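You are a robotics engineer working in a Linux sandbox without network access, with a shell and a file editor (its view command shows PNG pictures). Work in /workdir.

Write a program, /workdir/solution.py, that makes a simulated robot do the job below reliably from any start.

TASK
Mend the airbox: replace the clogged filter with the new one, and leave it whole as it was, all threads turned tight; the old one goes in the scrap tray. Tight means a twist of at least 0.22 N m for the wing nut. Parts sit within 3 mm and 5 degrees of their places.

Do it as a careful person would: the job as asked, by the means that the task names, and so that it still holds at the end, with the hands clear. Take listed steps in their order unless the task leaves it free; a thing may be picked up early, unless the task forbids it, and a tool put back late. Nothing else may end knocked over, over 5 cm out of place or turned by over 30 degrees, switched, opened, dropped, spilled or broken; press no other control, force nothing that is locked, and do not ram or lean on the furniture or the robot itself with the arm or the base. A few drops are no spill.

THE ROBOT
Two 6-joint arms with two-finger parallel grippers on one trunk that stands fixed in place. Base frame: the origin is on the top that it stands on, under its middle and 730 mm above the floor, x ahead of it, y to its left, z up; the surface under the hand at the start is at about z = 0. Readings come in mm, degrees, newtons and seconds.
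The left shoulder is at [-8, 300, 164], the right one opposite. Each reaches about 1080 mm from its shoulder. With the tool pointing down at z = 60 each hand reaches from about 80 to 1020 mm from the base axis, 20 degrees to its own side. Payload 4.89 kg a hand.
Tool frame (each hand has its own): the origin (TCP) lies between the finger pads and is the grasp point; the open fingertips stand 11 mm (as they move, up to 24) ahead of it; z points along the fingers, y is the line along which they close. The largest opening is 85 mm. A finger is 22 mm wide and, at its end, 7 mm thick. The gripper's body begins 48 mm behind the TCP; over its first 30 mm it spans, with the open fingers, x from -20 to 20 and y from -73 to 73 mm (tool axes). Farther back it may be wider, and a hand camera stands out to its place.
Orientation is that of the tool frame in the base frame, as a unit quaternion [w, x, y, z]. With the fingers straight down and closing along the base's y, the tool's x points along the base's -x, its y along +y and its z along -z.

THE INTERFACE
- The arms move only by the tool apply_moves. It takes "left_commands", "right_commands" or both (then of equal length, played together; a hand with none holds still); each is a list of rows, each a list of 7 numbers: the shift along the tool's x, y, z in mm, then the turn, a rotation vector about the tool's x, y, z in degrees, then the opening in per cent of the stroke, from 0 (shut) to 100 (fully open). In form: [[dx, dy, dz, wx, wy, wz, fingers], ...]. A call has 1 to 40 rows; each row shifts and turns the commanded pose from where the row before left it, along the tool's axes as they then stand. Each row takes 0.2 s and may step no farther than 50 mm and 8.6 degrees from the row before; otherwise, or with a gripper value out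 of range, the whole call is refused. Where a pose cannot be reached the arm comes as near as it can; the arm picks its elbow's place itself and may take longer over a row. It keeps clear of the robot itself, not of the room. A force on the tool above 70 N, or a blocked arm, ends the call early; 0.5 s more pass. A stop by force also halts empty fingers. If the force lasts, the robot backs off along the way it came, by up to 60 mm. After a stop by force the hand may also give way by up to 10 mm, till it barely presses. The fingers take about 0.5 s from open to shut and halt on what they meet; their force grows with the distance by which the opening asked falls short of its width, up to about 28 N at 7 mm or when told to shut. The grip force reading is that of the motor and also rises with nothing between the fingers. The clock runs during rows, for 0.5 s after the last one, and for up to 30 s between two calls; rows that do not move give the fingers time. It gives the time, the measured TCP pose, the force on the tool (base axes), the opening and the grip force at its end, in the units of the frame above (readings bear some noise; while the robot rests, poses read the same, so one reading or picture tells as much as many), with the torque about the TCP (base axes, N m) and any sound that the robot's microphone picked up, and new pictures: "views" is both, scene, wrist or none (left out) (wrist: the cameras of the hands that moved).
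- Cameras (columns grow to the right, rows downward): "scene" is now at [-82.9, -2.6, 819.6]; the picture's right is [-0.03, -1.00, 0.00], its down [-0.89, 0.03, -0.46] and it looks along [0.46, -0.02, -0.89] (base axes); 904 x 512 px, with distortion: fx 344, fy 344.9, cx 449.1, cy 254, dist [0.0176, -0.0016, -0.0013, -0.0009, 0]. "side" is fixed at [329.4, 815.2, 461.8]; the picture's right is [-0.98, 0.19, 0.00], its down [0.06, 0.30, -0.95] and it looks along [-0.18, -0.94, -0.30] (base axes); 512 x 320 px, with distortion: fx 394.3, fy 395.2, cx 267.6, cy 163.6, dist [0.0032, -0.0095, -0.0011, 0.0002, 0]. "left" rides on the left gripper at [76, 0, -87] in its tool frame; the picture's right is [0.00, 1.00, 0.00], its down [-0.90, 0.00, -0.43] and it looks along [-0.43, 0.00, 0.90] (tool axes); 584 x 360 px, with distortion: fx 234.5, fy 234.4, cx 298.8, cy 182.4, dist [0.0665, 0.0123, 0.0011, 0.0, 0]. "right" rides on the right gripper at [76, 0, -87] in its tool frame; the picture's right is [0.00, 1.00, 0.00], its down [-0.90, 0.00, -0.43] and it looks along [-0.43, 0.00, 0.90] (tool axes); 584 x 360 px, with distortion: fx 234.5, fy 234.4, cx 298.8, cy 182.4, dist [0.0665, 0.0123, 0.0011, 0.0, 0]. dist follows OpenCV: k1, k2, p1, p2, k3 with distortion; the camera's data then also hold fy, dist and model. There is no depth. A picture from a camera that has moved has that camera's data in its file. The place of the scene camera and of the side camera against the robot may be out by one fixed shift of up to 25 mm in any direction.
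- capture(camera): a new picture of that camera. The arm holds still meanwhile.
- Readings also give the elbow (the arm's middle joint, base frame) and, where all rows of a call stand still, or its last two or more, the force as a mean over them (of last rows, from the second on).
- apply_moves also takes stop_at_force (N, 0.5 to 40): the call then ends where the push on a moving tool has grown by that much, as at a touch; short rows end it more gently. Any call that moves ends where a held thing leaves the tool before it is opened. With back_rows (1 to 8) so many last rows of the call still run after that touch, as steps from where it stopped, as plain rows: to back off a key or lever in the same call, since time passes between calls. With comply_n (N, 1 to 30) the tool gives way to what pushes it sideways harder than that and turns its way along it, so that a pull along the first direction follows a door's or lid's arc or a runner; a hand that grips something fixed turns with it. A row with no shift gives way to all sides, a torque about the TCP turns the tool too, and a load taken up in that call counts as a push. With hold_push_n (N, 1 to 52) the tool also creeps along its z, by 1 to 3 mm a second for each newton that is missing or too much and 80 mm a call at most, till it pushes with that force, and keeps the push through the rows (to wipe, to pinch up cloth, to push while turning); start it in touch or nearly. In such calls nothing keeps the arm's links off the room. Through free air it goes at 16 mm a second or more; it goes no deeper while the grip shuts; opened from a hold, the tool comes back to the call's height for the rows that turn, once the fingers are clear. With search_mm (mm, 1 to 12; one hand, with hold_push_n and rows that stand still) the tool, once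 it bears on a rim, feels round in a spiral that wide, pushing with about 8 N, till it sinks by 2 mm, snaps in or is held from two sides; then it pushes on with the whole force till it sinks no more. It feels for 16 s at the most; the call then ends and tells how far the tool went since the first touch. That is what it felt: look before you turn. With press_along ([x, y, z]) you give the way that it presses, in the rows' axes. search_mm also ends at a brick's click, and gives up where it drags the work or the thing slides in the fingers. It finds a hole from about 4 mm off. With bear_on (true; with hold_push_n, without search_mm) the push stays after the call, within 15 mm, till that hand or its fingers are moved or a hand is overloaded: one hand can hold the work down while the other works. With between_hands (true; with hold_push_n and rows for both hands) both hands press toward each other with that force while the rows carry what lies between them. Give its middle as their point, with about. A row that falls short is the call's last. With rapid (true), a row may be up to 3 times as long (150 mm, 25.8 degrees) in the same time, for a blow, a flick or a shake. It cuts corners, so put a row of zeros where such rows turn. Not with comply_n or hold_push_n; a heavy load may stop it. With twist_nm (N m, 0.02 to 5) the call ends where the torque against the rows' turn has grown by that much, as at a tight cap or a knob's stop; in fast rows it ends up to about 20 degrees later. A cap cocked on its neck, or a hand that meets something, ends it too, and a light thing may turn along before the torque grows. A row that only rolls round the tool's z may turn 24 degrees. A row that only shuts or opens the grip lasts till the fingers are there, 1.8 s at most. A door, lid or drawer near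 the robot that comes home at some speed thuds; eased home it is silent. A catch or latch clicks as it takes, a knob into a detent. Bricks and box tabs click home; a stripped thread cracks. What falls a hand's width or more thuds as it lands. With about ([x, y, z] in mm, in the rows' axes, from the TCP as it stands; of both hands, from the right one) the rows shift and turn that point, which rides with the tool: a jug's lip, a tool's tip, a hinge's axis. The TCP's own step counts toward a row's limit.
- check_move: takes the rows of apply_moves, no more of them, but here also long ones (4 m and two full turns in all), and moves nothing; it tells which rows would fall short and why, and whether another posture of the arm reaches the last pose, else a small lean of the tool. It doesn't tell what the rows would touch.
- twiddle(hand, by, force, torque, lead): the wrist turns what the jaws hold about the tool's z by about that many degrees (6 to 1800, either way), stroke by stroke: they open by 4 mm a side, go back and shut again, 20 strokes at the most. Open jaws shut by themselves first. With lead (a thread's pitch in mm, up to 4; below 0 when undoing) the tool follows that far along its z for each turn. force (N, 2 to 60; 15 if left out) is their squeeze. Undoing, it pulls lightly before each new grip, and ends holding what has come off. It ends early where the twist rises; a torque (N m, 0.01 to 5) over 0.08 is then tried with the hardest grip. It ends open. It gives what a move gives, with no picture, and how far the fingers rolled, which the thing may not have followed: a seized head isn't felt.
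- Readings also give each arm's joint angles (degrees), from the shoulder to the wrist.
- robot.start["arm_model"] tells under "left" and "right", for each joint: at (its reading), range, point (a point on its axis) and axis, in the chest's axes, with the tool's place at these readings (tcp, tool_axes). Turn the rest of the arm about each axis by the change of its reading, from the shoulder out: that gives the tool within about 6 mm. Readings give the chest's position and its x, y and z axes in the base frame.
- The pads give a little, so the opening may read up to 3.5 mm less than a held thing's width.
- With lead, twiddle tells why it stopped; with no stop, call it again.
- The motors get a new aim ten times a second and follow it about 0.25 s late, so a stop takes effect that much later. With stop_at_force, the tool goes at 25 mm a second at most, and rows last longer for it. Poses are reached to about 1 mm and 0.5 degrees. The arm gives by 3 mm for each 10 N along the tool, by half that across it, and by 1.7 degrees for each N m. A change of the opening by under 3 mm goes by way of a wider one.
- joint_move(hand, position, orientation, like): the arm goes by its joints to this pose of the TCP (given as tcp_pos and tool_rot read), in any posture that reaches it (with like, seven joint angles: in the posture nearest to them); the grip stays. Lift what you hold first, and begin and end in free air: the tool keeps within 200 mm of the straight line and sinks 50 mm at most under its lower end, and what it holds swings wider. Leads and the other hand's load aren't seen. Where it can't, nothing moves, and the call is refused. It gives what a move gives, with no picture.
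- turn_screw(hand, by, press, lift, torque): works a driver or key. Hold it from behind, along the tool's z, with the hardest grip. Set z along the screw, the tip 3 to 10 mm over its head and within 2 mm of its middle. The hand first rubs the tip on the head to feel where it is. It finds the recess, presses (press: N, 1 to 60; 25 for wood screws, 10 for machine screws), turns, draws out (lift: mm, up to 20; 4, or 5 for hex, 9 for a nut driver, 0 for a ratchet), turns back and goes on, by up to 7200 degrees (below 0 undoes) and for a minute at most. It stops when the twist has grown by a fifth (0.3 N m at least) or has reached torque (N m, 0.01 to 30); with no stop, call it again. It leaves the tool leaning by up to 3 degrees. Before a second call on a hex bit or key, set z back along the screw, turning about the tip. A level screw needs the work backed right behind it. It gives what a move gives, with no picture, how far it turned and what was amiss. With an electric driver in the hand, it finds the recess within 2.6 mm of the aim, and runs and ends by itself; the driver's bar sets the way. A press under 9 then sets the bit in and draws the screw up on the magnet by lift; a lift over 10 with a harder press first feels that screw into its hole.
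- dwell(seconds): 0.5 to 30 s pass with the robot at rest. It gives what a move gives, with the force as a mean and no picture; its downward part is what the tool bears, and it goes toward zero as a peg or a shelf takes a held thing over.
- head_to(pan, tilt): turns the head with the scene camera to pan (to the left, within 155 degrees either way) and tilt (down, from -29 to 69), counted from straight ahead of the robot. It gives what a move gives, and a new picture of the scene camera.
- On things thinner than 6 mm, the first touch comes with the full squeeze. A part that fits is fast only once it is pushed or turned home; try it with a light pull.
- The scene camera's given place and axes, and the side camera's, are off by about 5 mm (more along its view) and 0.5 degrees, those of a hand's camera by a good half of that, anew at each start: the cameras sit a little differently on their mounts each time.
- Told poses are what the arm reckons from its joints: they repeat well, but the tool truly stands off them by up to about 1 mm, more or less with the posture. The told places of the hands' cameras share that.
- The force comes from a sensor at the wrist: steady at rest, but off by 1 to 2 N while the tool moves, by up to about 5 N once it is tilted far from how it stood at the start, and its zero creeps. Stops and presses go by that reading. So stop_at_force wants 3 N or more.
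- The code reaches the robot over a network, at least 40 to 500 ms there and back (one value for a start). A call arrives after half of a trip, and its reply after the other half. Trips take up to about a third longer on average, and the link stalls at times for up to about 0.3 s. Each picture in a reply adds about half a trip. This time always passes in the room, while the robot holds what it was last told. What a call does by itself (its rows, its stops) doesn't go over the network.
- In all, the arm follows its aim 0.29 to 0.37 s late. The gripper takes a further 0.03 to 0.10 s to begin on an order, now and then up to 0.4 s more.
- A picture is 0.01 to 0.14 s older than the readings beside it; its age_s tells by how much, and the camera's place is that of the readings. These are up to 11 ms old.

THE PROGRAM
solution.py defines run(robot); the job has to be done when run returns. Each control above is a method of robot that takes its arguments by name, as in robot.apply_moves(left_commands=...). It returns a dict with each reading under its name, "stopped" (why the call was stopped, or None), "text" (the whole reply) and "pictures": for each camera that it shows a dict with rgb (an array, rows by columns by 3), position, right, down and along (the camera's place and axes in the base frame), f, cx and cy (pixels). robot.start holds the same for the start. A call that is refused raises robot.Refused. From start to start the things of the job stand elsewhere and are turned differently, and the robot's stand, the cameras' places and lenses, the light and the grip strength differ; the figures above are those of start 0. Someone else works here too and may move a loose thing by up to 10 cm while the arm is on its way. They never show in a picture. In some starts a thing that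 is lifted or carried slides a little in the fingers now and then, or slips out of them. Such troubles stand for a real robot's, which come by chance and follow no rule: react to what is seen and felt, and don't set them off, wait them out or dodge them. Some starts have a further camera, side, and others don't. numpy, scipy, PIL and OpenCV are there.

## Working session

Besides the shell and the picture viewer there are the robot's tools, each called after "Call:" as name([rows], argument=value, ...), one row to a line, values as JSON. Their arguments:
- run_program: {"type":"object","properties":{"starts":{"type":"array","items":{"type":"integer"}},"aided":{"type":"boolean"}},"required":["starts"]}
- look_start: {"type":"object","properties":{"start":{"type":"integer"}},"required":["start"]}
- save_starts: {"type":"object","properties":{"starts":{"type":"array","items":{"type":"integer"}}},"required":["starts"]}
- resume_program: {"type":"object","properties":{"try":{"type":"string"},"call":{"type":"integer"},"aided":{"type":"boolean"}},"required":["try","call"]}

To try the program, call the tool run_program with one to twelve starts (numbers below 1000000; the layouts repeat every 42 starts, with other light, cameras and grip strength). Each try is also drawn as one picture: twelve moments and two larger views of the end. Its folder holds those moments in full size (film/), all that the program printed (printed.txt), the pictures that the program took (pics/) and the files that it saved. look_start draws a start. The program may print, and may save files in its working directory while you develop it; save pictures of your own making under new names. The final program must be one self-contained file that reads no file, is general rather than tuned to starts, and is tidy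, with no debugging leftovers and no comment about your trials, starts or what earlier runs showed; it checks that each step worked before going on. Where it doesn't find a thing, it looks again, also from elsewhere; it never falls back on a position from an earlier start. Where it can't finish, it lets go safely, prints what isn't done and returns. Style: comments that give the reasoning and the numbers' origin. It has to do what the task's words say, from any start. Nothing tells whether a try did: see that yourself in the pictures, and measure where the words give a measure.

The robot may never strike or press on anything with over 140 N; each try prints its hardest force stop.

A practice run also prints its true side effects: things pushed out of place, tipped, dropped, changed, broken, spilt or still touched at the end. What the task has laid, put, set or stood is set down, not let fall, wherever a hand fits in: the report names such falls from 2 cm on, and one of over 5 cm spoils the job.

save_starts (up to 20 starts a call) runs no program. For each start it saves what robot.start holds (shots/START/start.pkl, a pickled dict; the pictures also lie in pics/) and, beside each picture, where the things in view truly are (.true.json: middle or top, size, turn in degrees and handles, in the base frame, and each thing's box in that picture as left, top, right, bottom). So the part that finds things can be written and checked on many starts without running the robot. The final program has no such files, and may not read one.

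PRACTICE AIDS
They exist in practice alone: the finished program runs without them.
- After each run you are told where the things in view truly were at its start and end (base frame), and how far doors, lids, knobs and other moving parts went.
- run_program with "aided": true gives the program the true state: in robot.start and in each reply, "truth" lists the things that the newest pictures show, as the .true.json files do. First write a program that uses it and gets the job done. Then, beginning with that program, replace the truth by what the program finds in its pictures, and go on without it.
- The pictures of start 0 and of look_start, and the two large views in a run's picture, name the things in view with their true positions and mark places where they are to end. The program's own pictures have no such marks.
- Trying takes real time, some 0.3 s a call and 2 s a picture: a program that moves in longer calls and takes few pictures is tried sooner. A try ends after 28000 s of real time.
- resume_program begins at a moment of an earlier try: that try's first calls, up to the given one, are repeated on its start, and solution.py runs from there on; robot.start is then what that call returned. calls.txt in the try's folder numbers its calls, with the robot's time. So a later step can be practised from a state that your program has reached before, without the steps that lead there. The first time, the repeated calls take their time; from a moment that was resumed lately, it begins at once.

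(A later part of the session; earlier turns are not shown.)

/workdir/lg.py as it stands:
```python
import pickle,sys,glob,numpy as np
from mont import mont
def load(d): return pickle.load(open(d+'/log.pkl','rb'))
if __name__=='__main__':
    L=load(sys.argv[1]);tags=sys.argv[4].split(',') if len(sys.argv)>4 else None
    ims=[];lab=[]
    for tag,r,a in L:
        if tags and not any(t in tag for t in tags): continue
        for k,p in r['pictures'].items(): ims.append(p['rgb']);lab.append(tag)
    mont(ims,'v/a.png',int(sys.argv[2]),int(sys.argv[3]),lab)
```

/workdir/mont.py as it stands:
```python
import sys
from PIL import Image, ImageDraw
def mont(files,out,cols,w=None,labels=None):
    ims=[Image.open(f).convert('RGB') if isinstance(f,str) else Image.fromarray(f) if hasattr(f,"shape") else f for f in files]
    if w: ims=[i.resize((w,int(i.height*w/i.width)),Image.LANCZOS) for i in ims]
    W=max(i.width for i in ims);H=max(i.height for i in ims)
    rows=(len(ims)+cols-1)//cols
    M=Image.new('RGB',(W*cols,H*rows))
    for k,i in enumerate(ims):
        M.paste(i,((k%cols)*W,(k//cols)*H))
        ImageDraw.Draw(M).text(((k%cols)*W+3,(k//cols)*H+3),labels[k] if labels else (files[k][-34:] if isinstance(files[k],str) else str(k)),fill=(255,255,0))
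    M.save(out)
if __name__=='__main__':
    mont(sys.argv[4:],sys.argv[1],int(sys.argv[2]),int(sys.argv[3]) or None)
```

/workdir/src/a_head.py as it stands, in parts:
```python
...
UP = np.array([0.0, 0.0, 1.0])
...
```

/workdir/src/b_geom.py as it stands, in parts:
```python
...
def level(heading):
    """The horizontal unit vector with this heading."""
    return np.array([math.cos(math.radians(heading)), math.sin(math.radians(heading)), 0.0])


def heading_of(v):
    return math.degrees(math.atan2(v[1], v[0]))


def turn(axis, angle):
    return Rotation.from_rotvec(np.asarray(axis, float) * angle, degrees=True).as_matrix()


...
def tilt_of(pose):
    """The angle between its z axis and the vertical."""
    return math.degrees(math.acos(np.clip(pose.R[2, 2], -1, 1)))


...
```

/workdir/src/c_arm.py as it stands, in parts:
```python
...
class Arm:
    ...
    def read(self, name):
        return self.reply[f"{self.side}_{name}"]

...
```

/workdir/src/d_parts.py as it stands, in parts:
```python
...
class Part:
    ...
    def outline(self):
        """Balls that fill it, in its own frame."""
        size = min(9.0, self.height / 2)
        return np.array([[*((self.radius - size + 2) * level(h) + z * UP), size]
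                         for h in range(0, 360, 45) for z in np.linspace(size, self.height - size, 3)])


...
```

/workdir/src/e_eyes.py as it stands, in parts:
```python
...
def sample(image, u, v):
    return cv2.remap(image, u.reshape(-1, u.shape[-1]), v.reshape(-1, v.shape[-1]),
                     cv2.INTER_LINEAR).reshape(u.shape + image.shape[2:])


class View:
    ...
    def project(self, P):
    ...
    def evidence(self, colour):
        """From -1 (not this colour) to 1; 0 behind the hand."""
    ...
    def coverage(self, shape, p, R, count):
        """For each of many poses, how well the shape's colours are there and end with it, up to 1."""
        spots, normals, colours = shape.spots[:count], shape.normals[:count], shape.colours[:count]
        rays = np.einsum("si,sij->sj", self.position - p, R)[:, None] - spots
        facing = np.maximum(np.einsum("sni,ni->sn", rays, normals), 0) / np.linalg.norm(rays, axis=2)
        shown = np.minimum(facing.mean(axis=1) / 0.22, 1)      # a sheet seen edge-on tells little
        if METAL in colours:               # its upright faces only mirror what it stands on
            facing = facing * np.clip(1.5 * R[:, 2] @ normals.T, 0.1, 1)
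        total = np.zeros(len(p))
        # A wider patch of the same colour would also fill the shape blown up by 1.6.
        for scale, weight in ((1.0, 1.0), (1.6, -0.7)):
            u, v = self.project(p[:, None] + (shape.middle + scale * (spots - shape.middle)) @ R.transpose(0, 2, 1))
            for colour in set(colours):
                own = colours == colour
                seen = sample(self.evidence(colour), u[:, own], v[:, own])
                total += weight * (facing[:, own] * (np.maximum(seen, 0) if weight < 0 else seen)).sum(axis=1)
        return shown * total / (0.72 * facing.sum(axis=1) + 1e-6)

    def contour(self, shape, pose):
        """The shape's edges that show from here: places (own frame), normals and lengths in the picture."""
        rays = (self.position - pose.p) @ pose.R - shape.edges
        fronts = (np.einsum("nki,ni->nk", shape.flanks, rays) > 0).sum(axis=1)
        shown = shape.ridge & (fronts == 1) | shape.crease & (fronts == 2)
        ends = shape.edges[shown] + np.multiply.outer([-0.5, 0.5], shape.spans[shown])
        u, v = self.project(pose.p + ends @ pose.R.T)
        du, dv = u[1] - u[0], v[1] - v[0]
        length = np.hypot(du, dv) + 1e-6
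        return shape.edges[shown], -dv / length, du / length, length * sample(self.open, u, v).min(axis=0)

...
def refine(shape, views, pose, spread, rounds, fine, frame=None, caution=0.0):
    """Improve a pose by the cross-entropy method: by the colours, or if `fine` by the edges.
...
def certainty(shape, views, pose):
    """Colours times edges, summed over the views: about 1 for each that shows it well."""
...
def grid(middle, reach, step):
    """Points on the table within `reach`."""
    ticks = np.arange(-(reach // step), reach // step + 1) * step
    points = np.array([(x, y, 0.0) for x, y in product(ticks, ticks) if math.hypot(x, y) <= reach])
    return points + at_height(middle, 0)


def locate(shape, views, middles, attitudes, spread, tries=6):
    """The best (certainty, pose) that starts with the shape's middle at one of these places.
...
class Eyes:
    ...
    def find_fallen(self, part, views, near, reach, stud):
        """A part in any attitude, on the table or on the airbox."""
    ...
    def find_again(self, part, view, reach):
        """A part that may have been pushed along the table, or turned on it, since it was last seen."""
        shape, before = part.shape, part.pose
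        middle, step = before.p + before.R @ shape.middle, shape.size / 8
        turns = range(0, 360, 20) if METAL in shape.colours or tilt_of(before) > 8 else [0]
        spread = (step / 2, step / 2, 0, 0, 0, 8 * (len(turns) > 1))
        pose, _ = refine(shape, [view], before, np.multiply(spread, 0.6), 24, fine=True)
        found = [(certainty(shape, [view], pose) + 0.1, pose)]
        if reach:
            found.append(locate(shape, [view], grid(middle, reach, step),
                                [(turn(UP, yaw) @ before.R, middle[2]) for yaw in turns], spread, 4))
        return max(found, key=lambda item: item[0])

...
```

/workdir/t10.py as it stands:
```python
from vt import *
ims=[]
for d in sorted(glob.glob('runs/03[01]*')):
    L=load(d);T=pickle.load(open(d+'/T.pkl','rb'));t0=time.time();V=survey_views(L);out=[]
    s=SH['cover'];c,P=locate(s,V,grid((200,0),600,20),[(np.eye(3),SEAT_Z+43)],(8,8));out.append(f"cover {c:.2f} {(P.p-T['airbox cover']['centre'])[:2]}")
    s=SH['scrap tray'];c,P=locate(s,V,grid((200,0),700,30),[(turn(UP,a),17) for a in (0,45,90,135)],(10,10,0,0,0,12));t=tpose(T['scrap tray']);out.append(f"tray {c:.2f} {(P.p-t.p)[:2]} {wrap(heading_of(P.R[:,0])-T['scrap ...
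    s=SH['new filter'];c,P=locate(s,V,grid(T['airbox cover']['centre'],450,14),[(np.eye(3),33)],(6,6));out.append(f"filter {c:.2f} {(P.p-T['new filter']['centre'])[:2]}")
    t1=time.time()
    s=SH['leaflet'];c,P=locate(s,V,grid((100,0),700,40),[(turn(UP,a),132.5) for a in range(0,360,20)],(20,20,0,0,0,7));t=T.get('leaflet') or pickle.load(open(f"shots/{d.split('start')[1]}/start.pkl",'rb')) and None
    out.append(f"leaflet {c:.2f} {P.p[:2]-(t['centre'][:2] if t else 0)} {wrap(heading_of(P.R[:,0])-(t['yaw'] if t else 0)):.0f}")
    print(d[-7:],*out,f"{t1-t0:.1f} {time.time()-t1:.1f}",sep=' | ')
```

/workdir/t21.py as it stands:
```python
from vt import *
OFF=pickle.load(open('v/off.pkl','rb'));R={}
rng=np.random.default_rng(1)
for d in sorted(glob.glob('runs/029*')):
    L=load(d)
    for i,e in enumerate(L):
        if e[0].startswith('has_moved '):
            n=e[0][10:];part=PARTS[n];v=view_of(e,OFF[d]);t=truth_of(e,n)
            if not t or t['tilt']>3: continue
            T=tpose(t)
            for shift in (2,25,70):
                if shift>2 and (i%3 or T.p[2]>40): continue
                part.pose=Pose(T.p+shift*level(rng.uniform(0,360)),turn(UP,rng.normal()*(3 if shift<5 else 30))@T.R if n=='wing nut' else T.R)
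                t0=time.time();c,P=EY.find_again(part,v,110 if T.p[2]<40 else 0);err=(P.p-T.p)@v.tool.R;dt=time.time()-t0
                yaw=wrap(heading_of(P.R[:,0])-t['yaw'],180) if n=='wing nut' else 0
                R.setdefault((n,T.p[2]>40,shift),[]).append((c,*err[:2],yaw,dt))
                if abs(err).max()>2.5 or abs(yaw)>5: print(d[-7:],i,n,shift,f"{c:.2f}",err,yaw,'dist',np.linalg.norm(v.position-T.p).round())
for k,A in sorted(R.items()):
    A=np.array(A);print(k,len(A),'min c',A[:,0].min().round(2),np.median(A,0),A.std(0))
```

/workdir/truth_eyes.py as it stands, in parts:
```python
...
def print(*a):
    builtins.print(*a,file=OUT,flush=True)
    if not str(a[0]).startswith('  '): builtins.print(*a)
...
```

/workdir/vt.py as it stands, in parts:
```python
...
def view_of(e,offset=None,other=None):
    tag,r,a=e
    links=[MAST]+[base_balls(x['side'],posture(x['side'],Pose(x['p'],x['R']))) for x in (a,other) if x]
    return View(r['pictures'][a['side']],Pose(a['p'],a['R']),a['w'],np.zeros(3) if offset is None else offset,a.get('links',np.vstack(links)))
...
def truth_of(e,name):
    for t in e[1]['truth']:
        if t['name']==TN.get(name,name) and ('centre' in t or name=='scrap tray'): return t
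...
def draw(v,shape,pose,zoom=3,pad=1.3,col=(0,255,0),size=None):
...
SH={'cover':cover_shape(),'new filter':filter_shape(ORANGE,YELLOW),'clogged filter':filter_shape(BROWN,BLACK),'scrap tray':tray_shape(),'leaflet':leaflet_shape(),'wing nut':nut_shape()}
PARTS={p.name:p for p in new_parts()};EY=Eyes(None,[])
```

View /workdir/v/a.png

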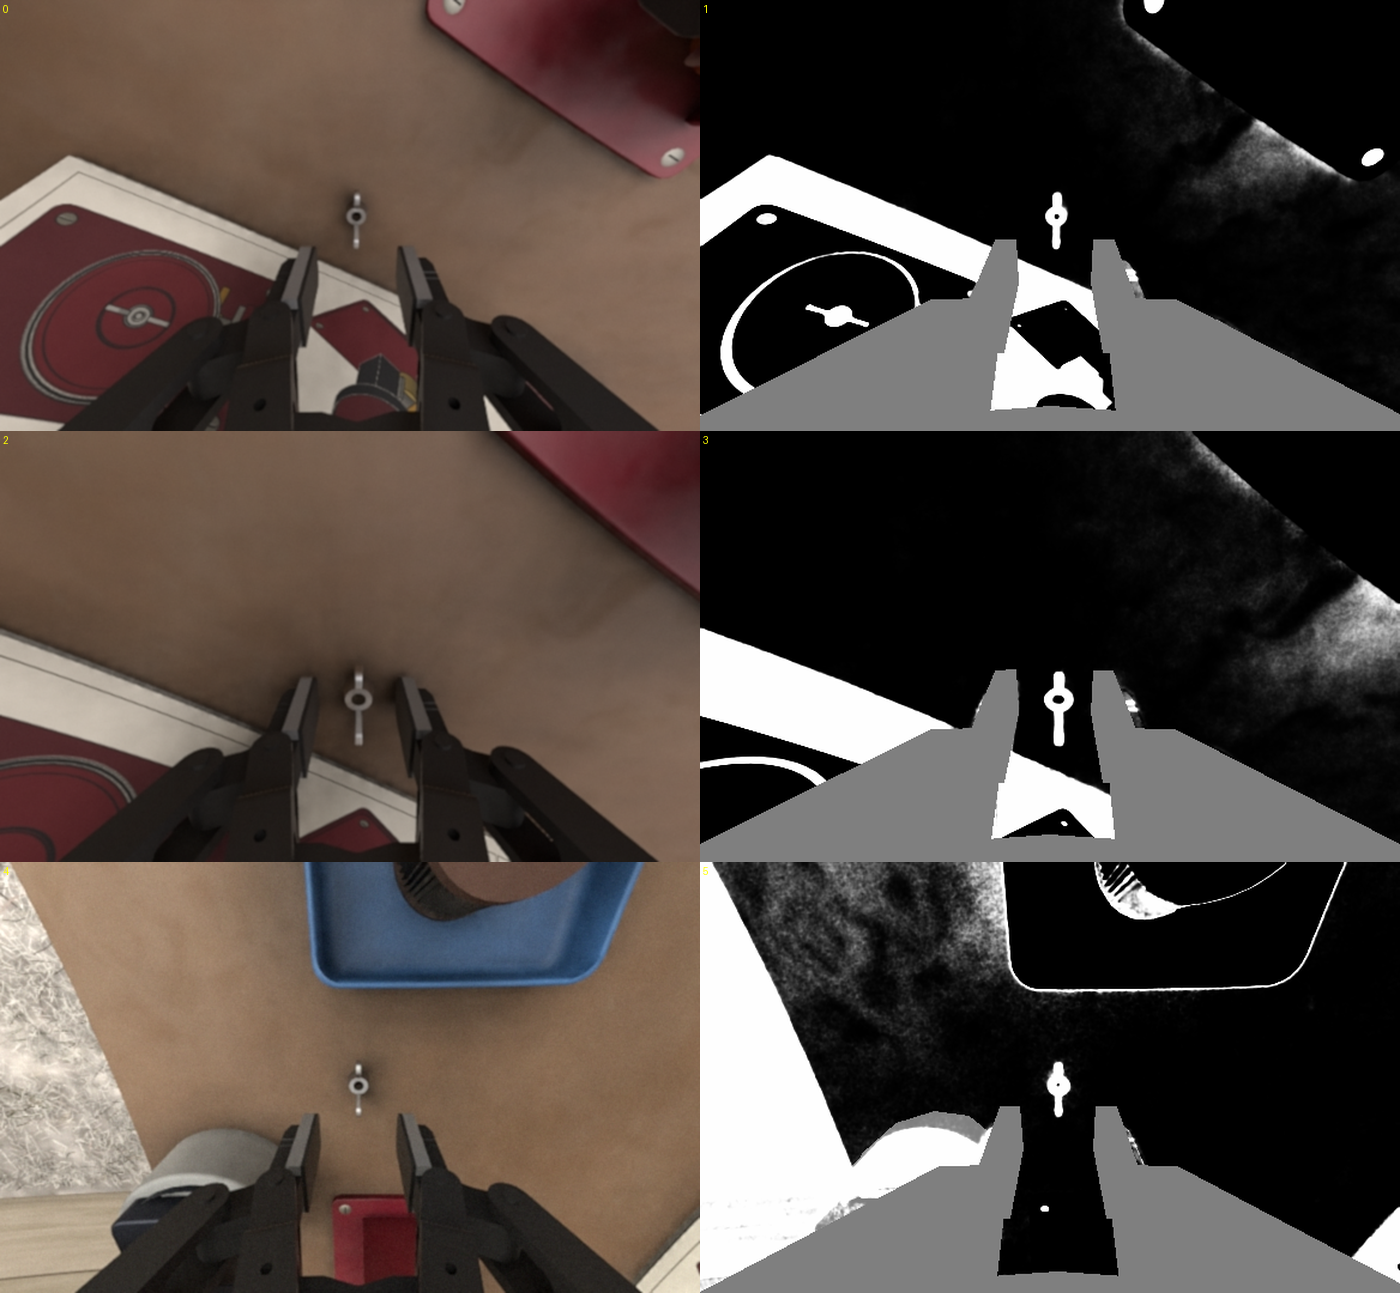

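```bash
cd /workdir && export OMP_NUM_THREADS=1 && cp src/e_eyes.py v/e_eyes_v1.py && python3 - <<'E'
p='src/e_eyes.py';s=open(p).read()
old=s[s.index("        facing = np.maximum(np.einsum(\"sni,ni->sn\""):s.index("    def contour(self")]
new='''        cosines = np.einsum("sni,ni->sn", rays, normals) / np.linalg.norm(rays, axis=2)
        facing, grazing = np.maximum(cosines, 0), np.maximum(1 - np.abs(cosines) / 0.6, 0)
        shown = np.minimum(facing.mean(axis=1) / 0.22, 1)      # a sheet seen edge-on tells little
        if METAL in colours:               # its upright faces only mirror what it stands on
            facing = facing * np.clip(1.5 * R[:, 2] @ normals.T, 0.1, 1)

        def mean_evidence(points, weights, least):
            u, v = self.project(p[:, None] + points @ R.transpose(0, 2, 1))
            seen = np.zeros(u.shape)
            for colour in set(colours):
                own = colours == colour
                seen[:, own] = sample(self.evidence(colour), u[:, own], v[:, own])
            return (weights * np.maximum(seen, least)).sum(axis=1) / (weights.sum(axis=1) + 0.01)
        # A wider patch of the same colour would also fill a halo just outside the outline.
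        halo = spots + normals * shape.size / 7
        return shown * (mean_evidence(spots, facing, -1) - 0.7 * mean_evidence(halo, grazing, 0))

'''
open(p,'w').write(s.replace(old,new))
E
(time python3 t21.py) > v/o1.txt 2>&1 & (time python3 t10.py; python3 t17.py) > v/o2.txt 2>&1; wait; cat v/o1.txt v/o2.txt; cat t15.py
```

```text
start11 34 wing nut 2 0.82 [ 2.72  0.38 -0.01] 0.17347720569439673 dist 135.0
start13 39 wing nut 25 0.10 [-49.95 -19.59   0.  ] -47.65640821753965 dist 136.0
start16 26 cover 2 1.17 [21.4   6.45  0.06] 0 dist 271.0
_start6 34 wing nut 2 0.60 [2.59 0.9  0.01] 0.2778290531051226 dist 132.0
('clogged filter', np.False_, 2) 2 min c 1.02 [ 1.04 -0.55  0.05  0.    0.1 ] [0.01 0.12 0.12 0.   0.01]
('clogged filter', np.False_, 25) 1 min c 1.02 [ 1.02 -0.67  0.16  0.    0.09] [0. 0. 0. 0. 0.]
('clogged filter', np.False_, 70) 1 min c 0.92 [ 0.92 -0.67  0.17  0.    0.11] [0. 0. 0. 0. 0.]
('clogged filter', np.True_, 2) 26 min c 0.2 [0.37 0.31 0.11 0.   0.04] [0.08 0.62 0.63 0.   0.01]
('cover', np.False_, 2) 32 min c 0.84 [ 1.02  0.34 -0.16  0.    0.08] [0.1  3.73 1.38 0.   0.03]
('cover', np.False_, 25) 13 min c 0.8 [ 0.97  0.23 -0.04  0.    0.07] [0.09 0.57 0.83 0.   0.02]
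('cover', np.False_, 70) 13 min c 0.74 [ 0.87  0.22 -0.04  0.    0.09] [0.09 0.57 0.83 0.   0.02]
('cover', np.True_, 2) 34 min c 0.78 [ 1.05  0.18 -0.09  0.    0.04] [0.11 0.46 0.71 0.   0.  ]
('new filter', np.False_, 2) 24 min c 0.86 [0.97 0.29 0.07 0.   0.09] [0.06 0.44 0.73 0.   0.02]
('new filter', np.False_, 25) 2 min c 0.81 [0.86 0.03 0.16 0.   0.09] [0.05 0.31 0.3  0.   0.02]
('new filter', np.False_, 70) 2 min c 0.81 [0.86 0.04 0.16 0.   0.1 ] [0.05 0.3  0.29 0.   0.01]
('new filter', np.True_, 2) 11 min c 0.79 [0.89 0.17 0.03 0.   0.05] [0.06 0.48 0.65 0.   0.  ]
('wing nut', np.False_, 2) 27 min c 0.6 [0.8  1.27 0.35 0.27 0.36] [0.08 0.66 0.58 0.86 0.05]
('wing nut', np.False_, 25) 10 min c 0.1 [ 0.68  0.98  0.01 -0.4   0.34] [ 0.2  15.33  5.93 14.24  0.01]
('wing nut', np.False_, 70) 10 min c 0.62 [ 0.7   1.29  0.03 -0.26  0.34] [0.07 0.61 0.58 0.69 0.07]

real	0m36.659s
user	0m34.586s
sys	0m0.313s
_start0 | cover 1.43 [ 2.55 -0.19] | tray 2.19 [ 3.94 -1.37] -1 | filter 0.30 [3.26 0.84] | leaflet 2.01 [0.88 0.07] -1 | 3.7 1.9
start17 | cover 1.87 [0.84 2.56] | tray 3.74 [-0.82  6.57] -0 | filter 2.82 [1.27 0.64] | leaflet 2.29 [ 0.27 -0.51] 0 | 3.3 1.6
_start3 | cover 1.21 [-3.46  0.28] | tray 2.13 [0.41 5.02] -0 | filter 1.75 [-2.6   0.81] | leaflet 0.34 [-246.78  152.9 ] 98 | 3.2 1.6
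start11 | cover 0.86 [ 0.03 -0.55] | tray 2.65 [ 1.52 -2.7 ] -1 | filter 0.75 [-1.21 -0.93] | leaflet 2.91 [-0.97 -0.83] -1 | 3.6 1.9
start16 | cover 0.79 [ 0.36 -0.42] | tray 2.65 [2.24 0.61] -1 | filter 0.67 [-0.2  -0.68] | leaflet 1.93 [-0.85 -1.47] -0 | 3.8 1.6
start18 | cover 0.82 [ 2.14 -1.87] | tray 2.80 [2.18 1.17] -0 | filter 1.47 [0.29 0.06] | leaflet 2.30 [-0.78 -0.1 ] -1 | 3.7 1.8
start21 | cover 1.09 [-1.4  -0.93] | tray 2.61 [ 2.54 -1.46] -0 | filter 0.83 [-3.29 -1.91] | leaflet 2.15 [-0.05  4.49] -0 | 3.8 1.9
start23 | cover 1.27 [0.93 1.91] | tray 2.29 [ 0.77 -1.24] -0 | filter 1.01 [2.22 1.77] | leaflet 0.21 [-210.16   76.76] 67 | 3.7 1.7
start27 | cover 1.26 [-0.51  0.27] | tray 2.91 [ 1.78 -0.88] -1 | filter 2.37 [-0.08  1.5 ] | leaflet 2.17 [1.07 1.27] 0 | 4.4 1.8
start28 | cover 1.32 [1.7  0.24] | tray 2.43 [1.22 5.27] 1 | filter 1.15 [0.66 1.37] | leaflet 0.65 [-190.15   74.44] 91 | 3.5 1.7
start37 | cover 1.02 [ 6.03 -6.67] | tray 2.74 [-0.02  1.16] -0 | filter 1.65 [ 1.02 -4.35] | leaflet 2.20 [172.85  68.94] 90 | 3.7 1.7
start38 | cover 0.96 [-2.98 -0.46] | tray 2.13 [-0.1  -2.77] 0 | filter 0.40 [-4.9  -2.15] | leaflet 2.02 [-3.39  2.03] -1 | 3.7 1.6
start39 | cover 1.14 [ 0.15 -5.9 ] | tray 2.03 [-5.65  3.23] -0 | filter 1.61 [ 2.85 -7.74] | leaflet 0.31 [-192.95  111.93] 74 | 3.6 1.7
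_start4 | cover 1.14 [ 2.45 -2.92] | tray 1.99 [ 2.77 -4.24] -0 | filter 1.74 [ 2.58 -0.03] | leaflet 2.24 [-1.81  0.43] 0 | 3.5 1.7
_start6 | cover 0.99 [ 1.16 -2.83] | tray 2.42 [ 1.4  -1.93] 0 | filter 1.39 [-0.94 -1.87] | leaflet 1.92 [-0.66 -1.56] -1 | 3.6 1.9

real	1m21.342s
user	1m17.373s
sys	0m0.266s
start10 17 clogg c0.48 err [ 0.8  1.2 -0. ] tilt 0.3 0 lean 0 [1.2 0.7 1.4]
start13 17 clogg c0.46 err [ 0.8 -0.4  0.5] tilt 0.2 0 lean 0 [1.7 0.1 1.8]
start13 24 new f c0.47 err [ 1.2  0.4 -0.5] tilt 0.4 0 lean 0 [1.7 0.1 0.6]
start14 17 clogg c0.50 err [ 0.7 -1.  -0.1] tilt 0.6 1 lean 0 [-0.1  0.2  0.9]
start15 17 clogg c0.44 err [-0.   1.8  0. ] tilt 0.6 0 lean 0 [1.6 1.8 1.1]
start16 17 clogg c0.50 err [0.7 0.3 0.2] tilt 0.0 0 lean 0 [ 0.6 -0.5 12.4]
start18 17 clogg c0.49 err [-1.1  0.3  0.8] tilt 0.5 0 lean 0 [-0.3  0.2  1.6]
_start6 17 clogg c0.44 err [ 0.2 -0.9  0.4] tilt 0.3 0 lean 0 [0.7 0.  2.1]
_start8 23 clogg c0.48 err [-0.3  0.6  1.4] tilt 0.4 0 lean 0 [1.5 0.1 2.9]
cover 66 [ 0.64 -0.12 -0.02  0.44  0.38] [0.05 0.52 0.79 0.44 0.28] step [0.23 0.12 0.24]
clogg 24 [ 0.63 -0.01  0.13  0.61  0.22] [0.15 0.69 0.69 0.6  0.28] step [0.33 0.34 0.45]
new 46 [0.7  0.15 0.1  0.52 0.47] [0.1  0.65 0.76 0.57 0.32] step [0.17 0.17 0.23]
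from vt import *
# calibration from the four stud views, then accuracy of has_moved and in-hand fits
res={}
for d in sorted(glob.glob('runs/029*')):
    L=load(d);E=[e for e in L if e[0]=='survey' and e[2] and e[2]['p'][2]<320];off=np.zeros(3);V=[view_of(e,off) for e in E]
    P=tpose(truth_of(E[0],'cover'));s=SH['cover']
    Q,_=refine(s,V,Pose(P.p+[3,-3,0],P.R),(6,6),9,False)
    for it in range(2):
        Q,o=refine(s,V,Q,(3,3,0,0,0,0,2.5,2.5,2.5) if it==0 else (1,1,0,0,0,0,1,1,1),30,True,caution=0.002);off+=o
    n=SH['wing nut'];c,N=locate(n,V,at_height(Q.p,COVER_TOP)[None],[(turn(UP,a),9.4) for a in range(0,180,15)],(1,1,0,0,0,8),4)
    print(d[-7:],'stud',(Q.p-P.p)[:2],'off',off,'nut',round(c,2),(N.p-P.p)[:2],round(heading_of(N.R[:,0])),end=' ')
    o=[]
    for e in L:
        if e[0]=='has_moved new filter' and truth_of(e,'new filter')['centre'][2]<50:
            v=view_of(e);P=tpose(truth_of(e,'new filter'))
            F,_=refine(SH['new filter'],[v],P,(3,3,2),24,True);o.append((P.p-F.p)@v.tool.R)
    print('filter says',np.median(o,0) if o else None)
    res[d]=off
pickle.dump(res,open('v/off.pkl','wb'))
```

```bash
cd /workdir && export OMP_NUM_THREADS=1 && python3 - <<'E'
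p='src/e_eyes.py';s=open(p).read()
s=s.replace("return shown * (mean_evidence(spots, facing, -1) - 0.7 * mean_evidence(halo, grazing, 0))","return 1.25 * shown * (mean_evidence(spots, facing, -1) - 0.7 * mean_evidence(halo, grazing, 0))")
s=s.replace("for yaw in turns], spread, 4))","for yaw in turns], spread, 8))")
open(p,'w').write(s)
E
cat > t24.py <<'E'
from vt import *
for d in sorted(glob.glob('runs/02[89]*')):
    try: L=load(d)
    except Exception as x: continue
    for i,e in enumerate(L):
        if e[0].split()[0] in('search','tilted','slip'):
            n=e[0].split(' ',1)[1] if ' ' in e[0] else ''
            t=n and truth_of(e,n)
            print(d[5:],i,e[0],e[2]['p'].round(),round(heading_of(e[2]['R'][:,0])),e[2]['w'],t and (t['centre'],t['tilt'],t['yaw']))
E
python3 t24.py
```

```text
028_start1 22 slip new filter [ 194. -222.  180.] 110 0.0 ([186.0, -240.0, 33.0], 0, -164.0)
028_start1 23 search [ 194. -222.  248.] 24 85.2 
028_start1 24 search new filter [ 194. -222.  248.] -157 85.2 ([186.0, -240.0, 33.0], 0, -164.0)
028_start23 13 slip cover [169. 100. 281.] -120 0.0 ([170.0, 101.0, 121.0], 0, 93.0)
028_start23 14 search [169. 100. 250.] 153 85.2 
028_start23 15 search cover [169. 100. 250.] -27 85.2 ([170.0, 101.0, 121.0], 0, 93.0)
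028_start23 42 slip wing nut [255.  -1. 224.] -112 0.0 ([277.0, -28.0, 10.0], 0, -134.0)
028_start23 43 search [255.  -2. 250.] -42 85.2 
028_start23 44 search wing nut [255.  -2. 250.] 138 85.2 ([277.0, -28.0, 10.0], 0, -134.0)
028_start38 36 slip wing nut [193.  69. 223.] 124 0.0 ([262.0, 111.0, 10.0], 69, -59.0)
028_start38 37 search [193.  70. 250.] 41 84.8 
028_start38 38 search [193.  70. 250.] -139 84.8 
029_start13 35 slip wing nut [ 290. -159.   63.] -150 0.0 ([289.0, -159.0, 10.0], 0, -147.0)
029_start13 36 search [ 290. -159.  249.] -146 85.1 
029_start13 37 search wing nut [ 290. -159.  250.] 34 85.1 ([289.0, -159.0, 10.0], 0, -147.0)
029_start13 41 slip wing nut [ 286. -158.  222.] -147 0.0 ([329.0, -235.0, 10.0], 68, -140.0)
029_start13 42 search [ 287. -158.  250.] -146 85.1 
029_start13 43 search [ 286. -158.  249.] 34 85.1 
029_start13 44 tilted wing nut [ 330. -235.  119.] -12 85.1 ([329.0, -235.0, 10.0], 68, -140.0)
029_start13 45 tilted wing nut [ 330. -235.  119.] 78 85.1 ([329.0, -235.0, 10.0], 68, -140.0)
029_start13 46 tilted wing nut [ 330. -235.  119.] 168 85.1 ([329.0, -235.0, 10.0], 68, -140.0)
029_start13 47 tilted wing nut [ 330. -235.  120.] -101 85.1 ([329.0, -235.0, 10.0], 68, -140.0)
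029_start16 30 slip cover [291.  15. 126.] 120 0.0 ([291.0, 14.0, 43.0], 0, -60.0)
029_start16 31 search [290.  15. 250.] 46 85.0 
029_start16 32 search cover [290.  15. 249.] -133 85.0 ([291.0, 14.0, 43.0], 0, -60.0)
029_start20 17 slip clogged filter [130. -99. 188.] 105 5.3 ([131.0, -98.0, 120.0], 2, -94.0)
029_start20 18 search [130. -99. 250.] 22 85.1 
029_start20 19 search clogged filter [130. -99. 250.] -158 85.1 ([131.0, -98.0, 120.0], 2, -94.0)
029_start8 10 slip wing nut [350.  66.  73.] 148 0.0 ([306.0, 64.0, 10.0], 0, 178.0)
029_start8 11 search [350.  66. 250.] -124 85.2 
029_start8 12 search wing nut [350.  66. 250.] 56 85.2 ([306.0, 64.0, 10.0], 0, 178.0)
029_start8 40 slip cover [209.  16. 149.] 165 0.0 ([245.0, 56.0, 43.0], 0, -61.0)
029_start8 41 search [209.  16. 250.] -142 85.2 
029_start8 42 search cover [209.  16. 250.] 38 85.2 ([245.0, 56.0, 43.0], 0, -61.0)
029_start8 45 slip cover [245.  56. 132.] 119 0.0 ([238.0, 53.0, 43.0], 0, -63.0)
029_start8 46 search [244.  57. 250.] 46 85.2 
029_start8 47 search cover [245.  57. 249.] -134 85.2 ([238.0, 53.0, 43.0], 0, -63.0)
029_start8 51 slip cover [132. -96. 287.] 90 0.0 ([362.0, 591.0, -99.0], 83, 122.0)
029_start8 52 search [132. -96. 250.] 23 85.2 
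029_start8 53 search [132. -96. 250.] -157 85.2 
029_start9 10 slip wing nut [ 266. -165.  224.] 170 0.0 ([247.0, -147.0, 10.0], 0, -159.0)
029_start9 11 search [ 266. -166.  250.] -148 84.7 
029_start9 12 search wing nut [ 266. -166.  250.] 32 84.7 ([247.0, -147.0, 10.0], 0, -159.0)
029_start9 24 slip clogged filter [144.  38. 155.] 120 0.0 ([70.0, 114.0, 27.0], 90, 96.0)
029_start9 25 search [144.  38. 251.] 32 85.1 
029_start9 26 search [144.  38. 251.] -148 85.1 
029_start9 27 tilted clogged filter [ 70. 115. 139.] -17 85.1 ([70.0, 115.0, 27.0], 90, 96.0)
029_start9 28 tilted clogged filter [ 70. 115. 138.] 73 85.1 ([70.0, 115.0, 27.0], 90, 96.0)
029_start9 29 tilted clogged filter [ 70. 115. 138.] 163 85.1 ([70.0, 115.0, 27.0], 90, 96.0)
029_start9 30 tilted clogged filter [ 70. 115. 139.] -107 85.1 ([70.0, 115.0, 27.0], 90, 96.0)
```

```bash
cd /workdir && export OMP_NUM_THREADS=1 && cat > t25.py <<'E'
from vt import *
OFF=pickle.load(open('v/off.pkl','rb'));ims=[];lab=[]
for d in sorted(glob.glob('runs/02[89]*')):
    try: L=load(d)
    except Exception as x: continue
    stud=[truth_of(e,'cover') for e in L[1:9] if truth_of(e,'cover')][0]['centre']
    for i,e in enumerate(L):
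        if e[0].startswith('slip'):
            n=e[0].split(' ',1)[1];part=PARTS[n];off=OFF.get(d,np.zeros(3))
            groups=[L[i+1:i+3]]+([L[i+3:i+7:2],L[i+4:i+7:2]] if len(L)>i+3 and L[i+3][0].startswith('tilted') else [])
            for k,G in enumerate(groups):
                V=[view_of(x,off) for x in G];t=truth_of(G[-1],n) or truth_of(G[0],n)
                t0=time.time();c,P=EY.find_fallen(part,V,G[0][2]['p'],170 if k==0 else 25,stud);mid=P.p+P.R@part.shape.middle
                print(d[5:],i,n,k,f"c {c:.2f} {time.time()-t0:.1f}s",mid-t['centre'] if t else ('NONE',mid),f"tilt {tilt_of(P):.0f}",t and t['tilt'],[round(certainty(part.shape,[v],P),2) for v in V],flush=True)
                if t and (t['tilt']>5 or np.linalg.norm(mid-t['centre'])>5): ims+=[draw(v,part.shape,P) for v in V];lab+=[f'{d[-7:]} {i} {k}']*2
mont(ims,'v/a.png',6,320,lab)
E
time python3 t25.py
```

```text
028_start1 22 new filter 0 c 1.32 0.7s [3.67 0.79 2.91] tilt 6 0 [np.float64(0.6), np.float64(0.72)]
028_start23 13 cover 0 c 1.44 0.6s [  3.82   0.44 -22.71] tilt 173 0 [np.float64(0.69), np.float64(0.75)]
028_start23 42 wing nut 0 c 0.37 1.4s [ 91.72 -26.06 -12.18] tilt 80 0 [np.float64(0.18), np.float64(0.19)]
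028_start38 36 wing nut 0 c 0.98 1.0s [ 5.08 47.06 -9.77] tilt 91 69 [np.float64(0.64), np.float64(0.34)]
029_start13 35 wing nut 0 c 0.80 1.0s [-1.09  0.36 -0.74] tilt 9 0 [np.float64(0.29), np.float64(0.51)]
029_start13 41 wing nut 0 c 1.03 1.5s [ 17.44 -71.06  -2.78] tilt 98 68 [np.float64(0.61), np.float64(0.42)]
029_start13 41 wing nut 1 c 1.37 0.6s [-1.13  1.18 -2.01] tilt 77 68 [np.float64(0.33), np.float64(1.04)]
029_start13 41 wing nut 2 c 1.56 0.6s [-1.94  1.3  -0.8 ] tilt 71 68 [np.float64(0.9), np.float64(0.66)]
029_start16 30 cover 0 c 2.25 0.6s [-0.51  0.57  0.09] tilt 1 0 [np.float64(1.07), np.float64(1.17)]
029_start20 17 clogged filter 0 c 1.40 0.8s [-0.22 -0.04  0.17] tilt 2 2 [np.float64(0.59), np.float64(0.82)]
029_start8 10 wing nut 0 c 0.48 1.2s [ 0.53 -4.35 10.22] tilt 88 0 [np.float64(0.24), np.float64(0.24)]
029_start8 40 cover 0 c 1.90 0.6s [-1.33  0.18 -1.86] tilt 0 0 [np.float64(1.35), np.float64(0.55)]
029_start8 45 cover 0 c 1.62 0.6s [-0.37  0.72 -1.91] tilt 0 0 [np.float64(0.46), np.float64(1.16)]
029_start8 51 cover 0 c 0.00 0.7s [1598.55 -707.78  702.81] tilt 25 180 [np.float64(0.0), np.float64(0.0)]
029_start9 10 wing nut 0 c 0.77 1.6s [ 0.66  0.68 -0.42] tilt 7 0 [np.float64(0.41), np.float64(0.36)]
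029_start9 24 clogged filter 0 c 1.20 0.7s [ 0.94 -0.69  0.09] tilt 91 90 [np.float64(0.39), np.float64(0.81)]
029_start9 24 clogged filter 1 c 2.01 0.4s [ 0.53 -0.06 -0.75] tilt 90 90 [np.float64(1.07), np.float64(0.94)]
029_start9 24 clogged filter 2 c 1.99 0.3s [ 0.77 -0.29  0.28] tilt 90 90 [np.float64(1.01), np.float64(0.97)]
real	0m17.843s
user	0m17.779s
sys	0m0.228s
```

View /workdir/v/a.png

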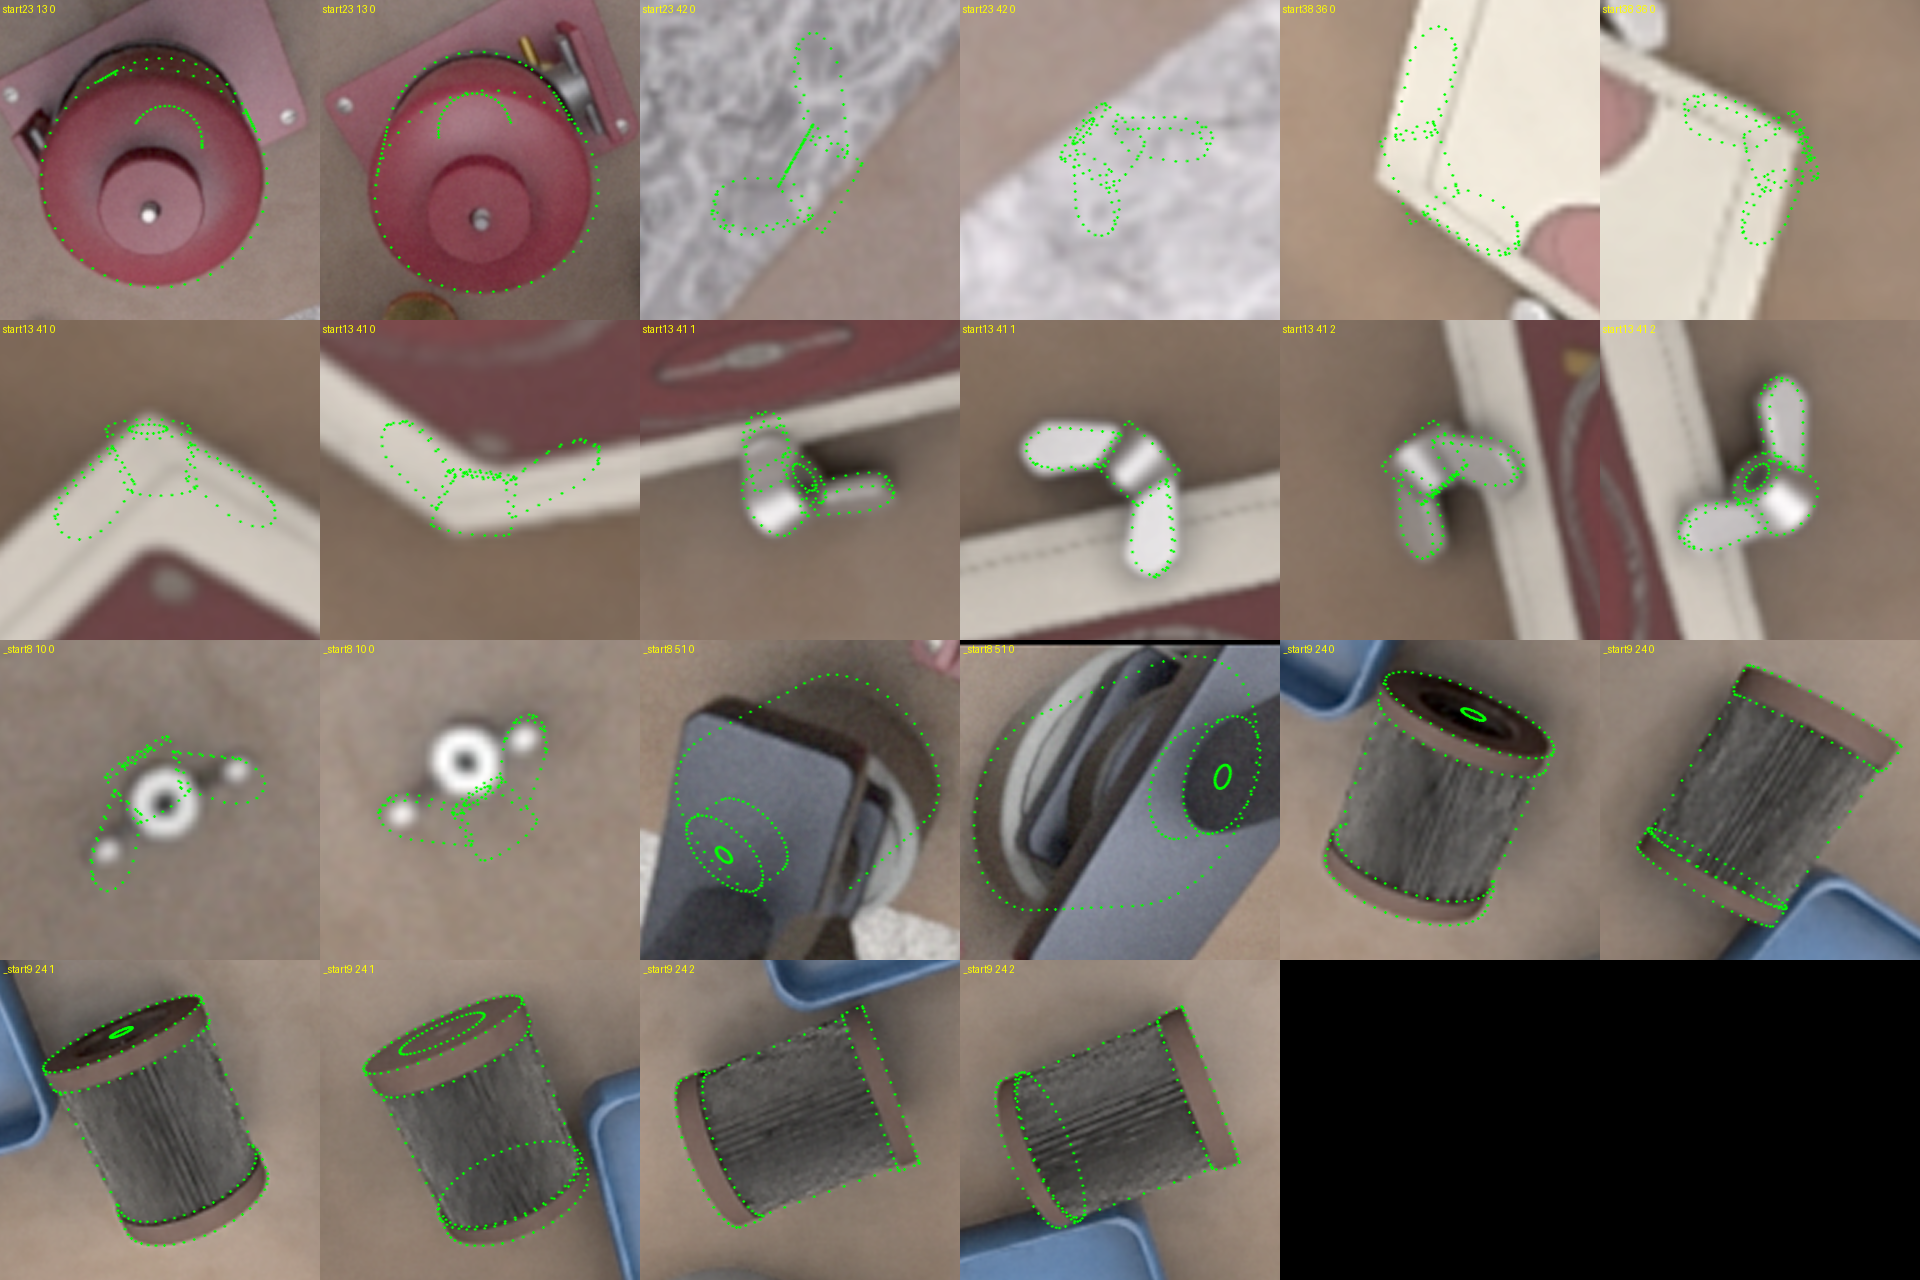

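```bash
cd /workdir && export OMP_NUM_THREADS=1 && cat > t26.py <<'E'
from vt import *
OFF=pickle.load(open('v/off.pkl','rb'));ims=[];s=SH['wing nut']
for d,idx in (('runs/029_start13',range(44,48)),('runs/028_start38',(37,38))):
    L=load(d);V=[view_of(L[i],OFF.get(d)) for i in idx];t=truth_of(L[idx[0]-1],'wing nut') or truth_of(L[idx[0]],'wing nut');print(t)
    for tilt in (68,90,112):
        A=[(turn(UP,y)@turn(level(0),tilt),0) for y in range(0,360,20)]
        c,P=locate(s,V,grid(t['centre'],6,3)+[0,0,7],A,(2,2,2,0,0,8),6)
        F,_=refine(s,V,P,(1,1,1,5,5,3),40,True)
        print(tilt,round(c,2),P.p+P.R@s.middle,'free',round(certainty(s,V,F),2),tilt_of(F),F.R[2],F.p+F.R@s.middle,(F.p+s.edges@F.R.T)[:,2].min())
        if tilt!=90: ims+=[draw(v,s,F) for v in V]
mont(ims,'v/a.png',4,400)
E
time python3 t26.py
```

```text
{'name': 'wing nut', 'centre': [329.0, -235.0, 10.0], 'size': [38.0, 14.0, 19.0], 'yaw': -140.0, 'tilt': 68, 'foot_top_z': [-8.0, 29.0]}
68 1.87 [ 327.61 -233.62    7.91] free 2.64 81.41772668212558 [0.44 0.88 0.15] [ 326.5  -233.79    9.51] 0.5925878042054
90 2.03 [ 326.16 -232.39    7.25] free 2.59 68.94603975874168 [0.47 0.81 0.36] [ 326.98 -233.56    9.22] -0.5895331907512853
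112 1.4 [ 325.94 -232.      8.32] free 2.89 76.63723399299575 [0.46 0.86 0.23] [ 327.3  -233.66    8.76] -0.136244168825435
{'name': 'wing nut', 'centre': [262.0, 111.0, 10.0], 'size': [38.0, 14.0, 19.0], 'yaw': -59.0, 'tilt': 69, 'foot_top_z': [-8.0, 29.0]}
68 0.87 [263.08 111.49  -2.81] free 1.01 74.81153381225141 [-0.43  0.86  0.26] [261.61 111.03  -1.08] -10.210492018268477
90 0.91 [260.15 113.01   3.55] free 1.07 75.1646153403183 [0.33 0.91 0.26] [261.54 111.76   2.63] -6.410398661682731
112 0.55 [259.29 114.05  17.17] free 0.56 83.02401287853206 [-0.21  0.97  0.12] [258.56 111.61  13.17] 5.18117930248274
real	0m3.256s
user	0m3.142s
sys	0m0.121s
```

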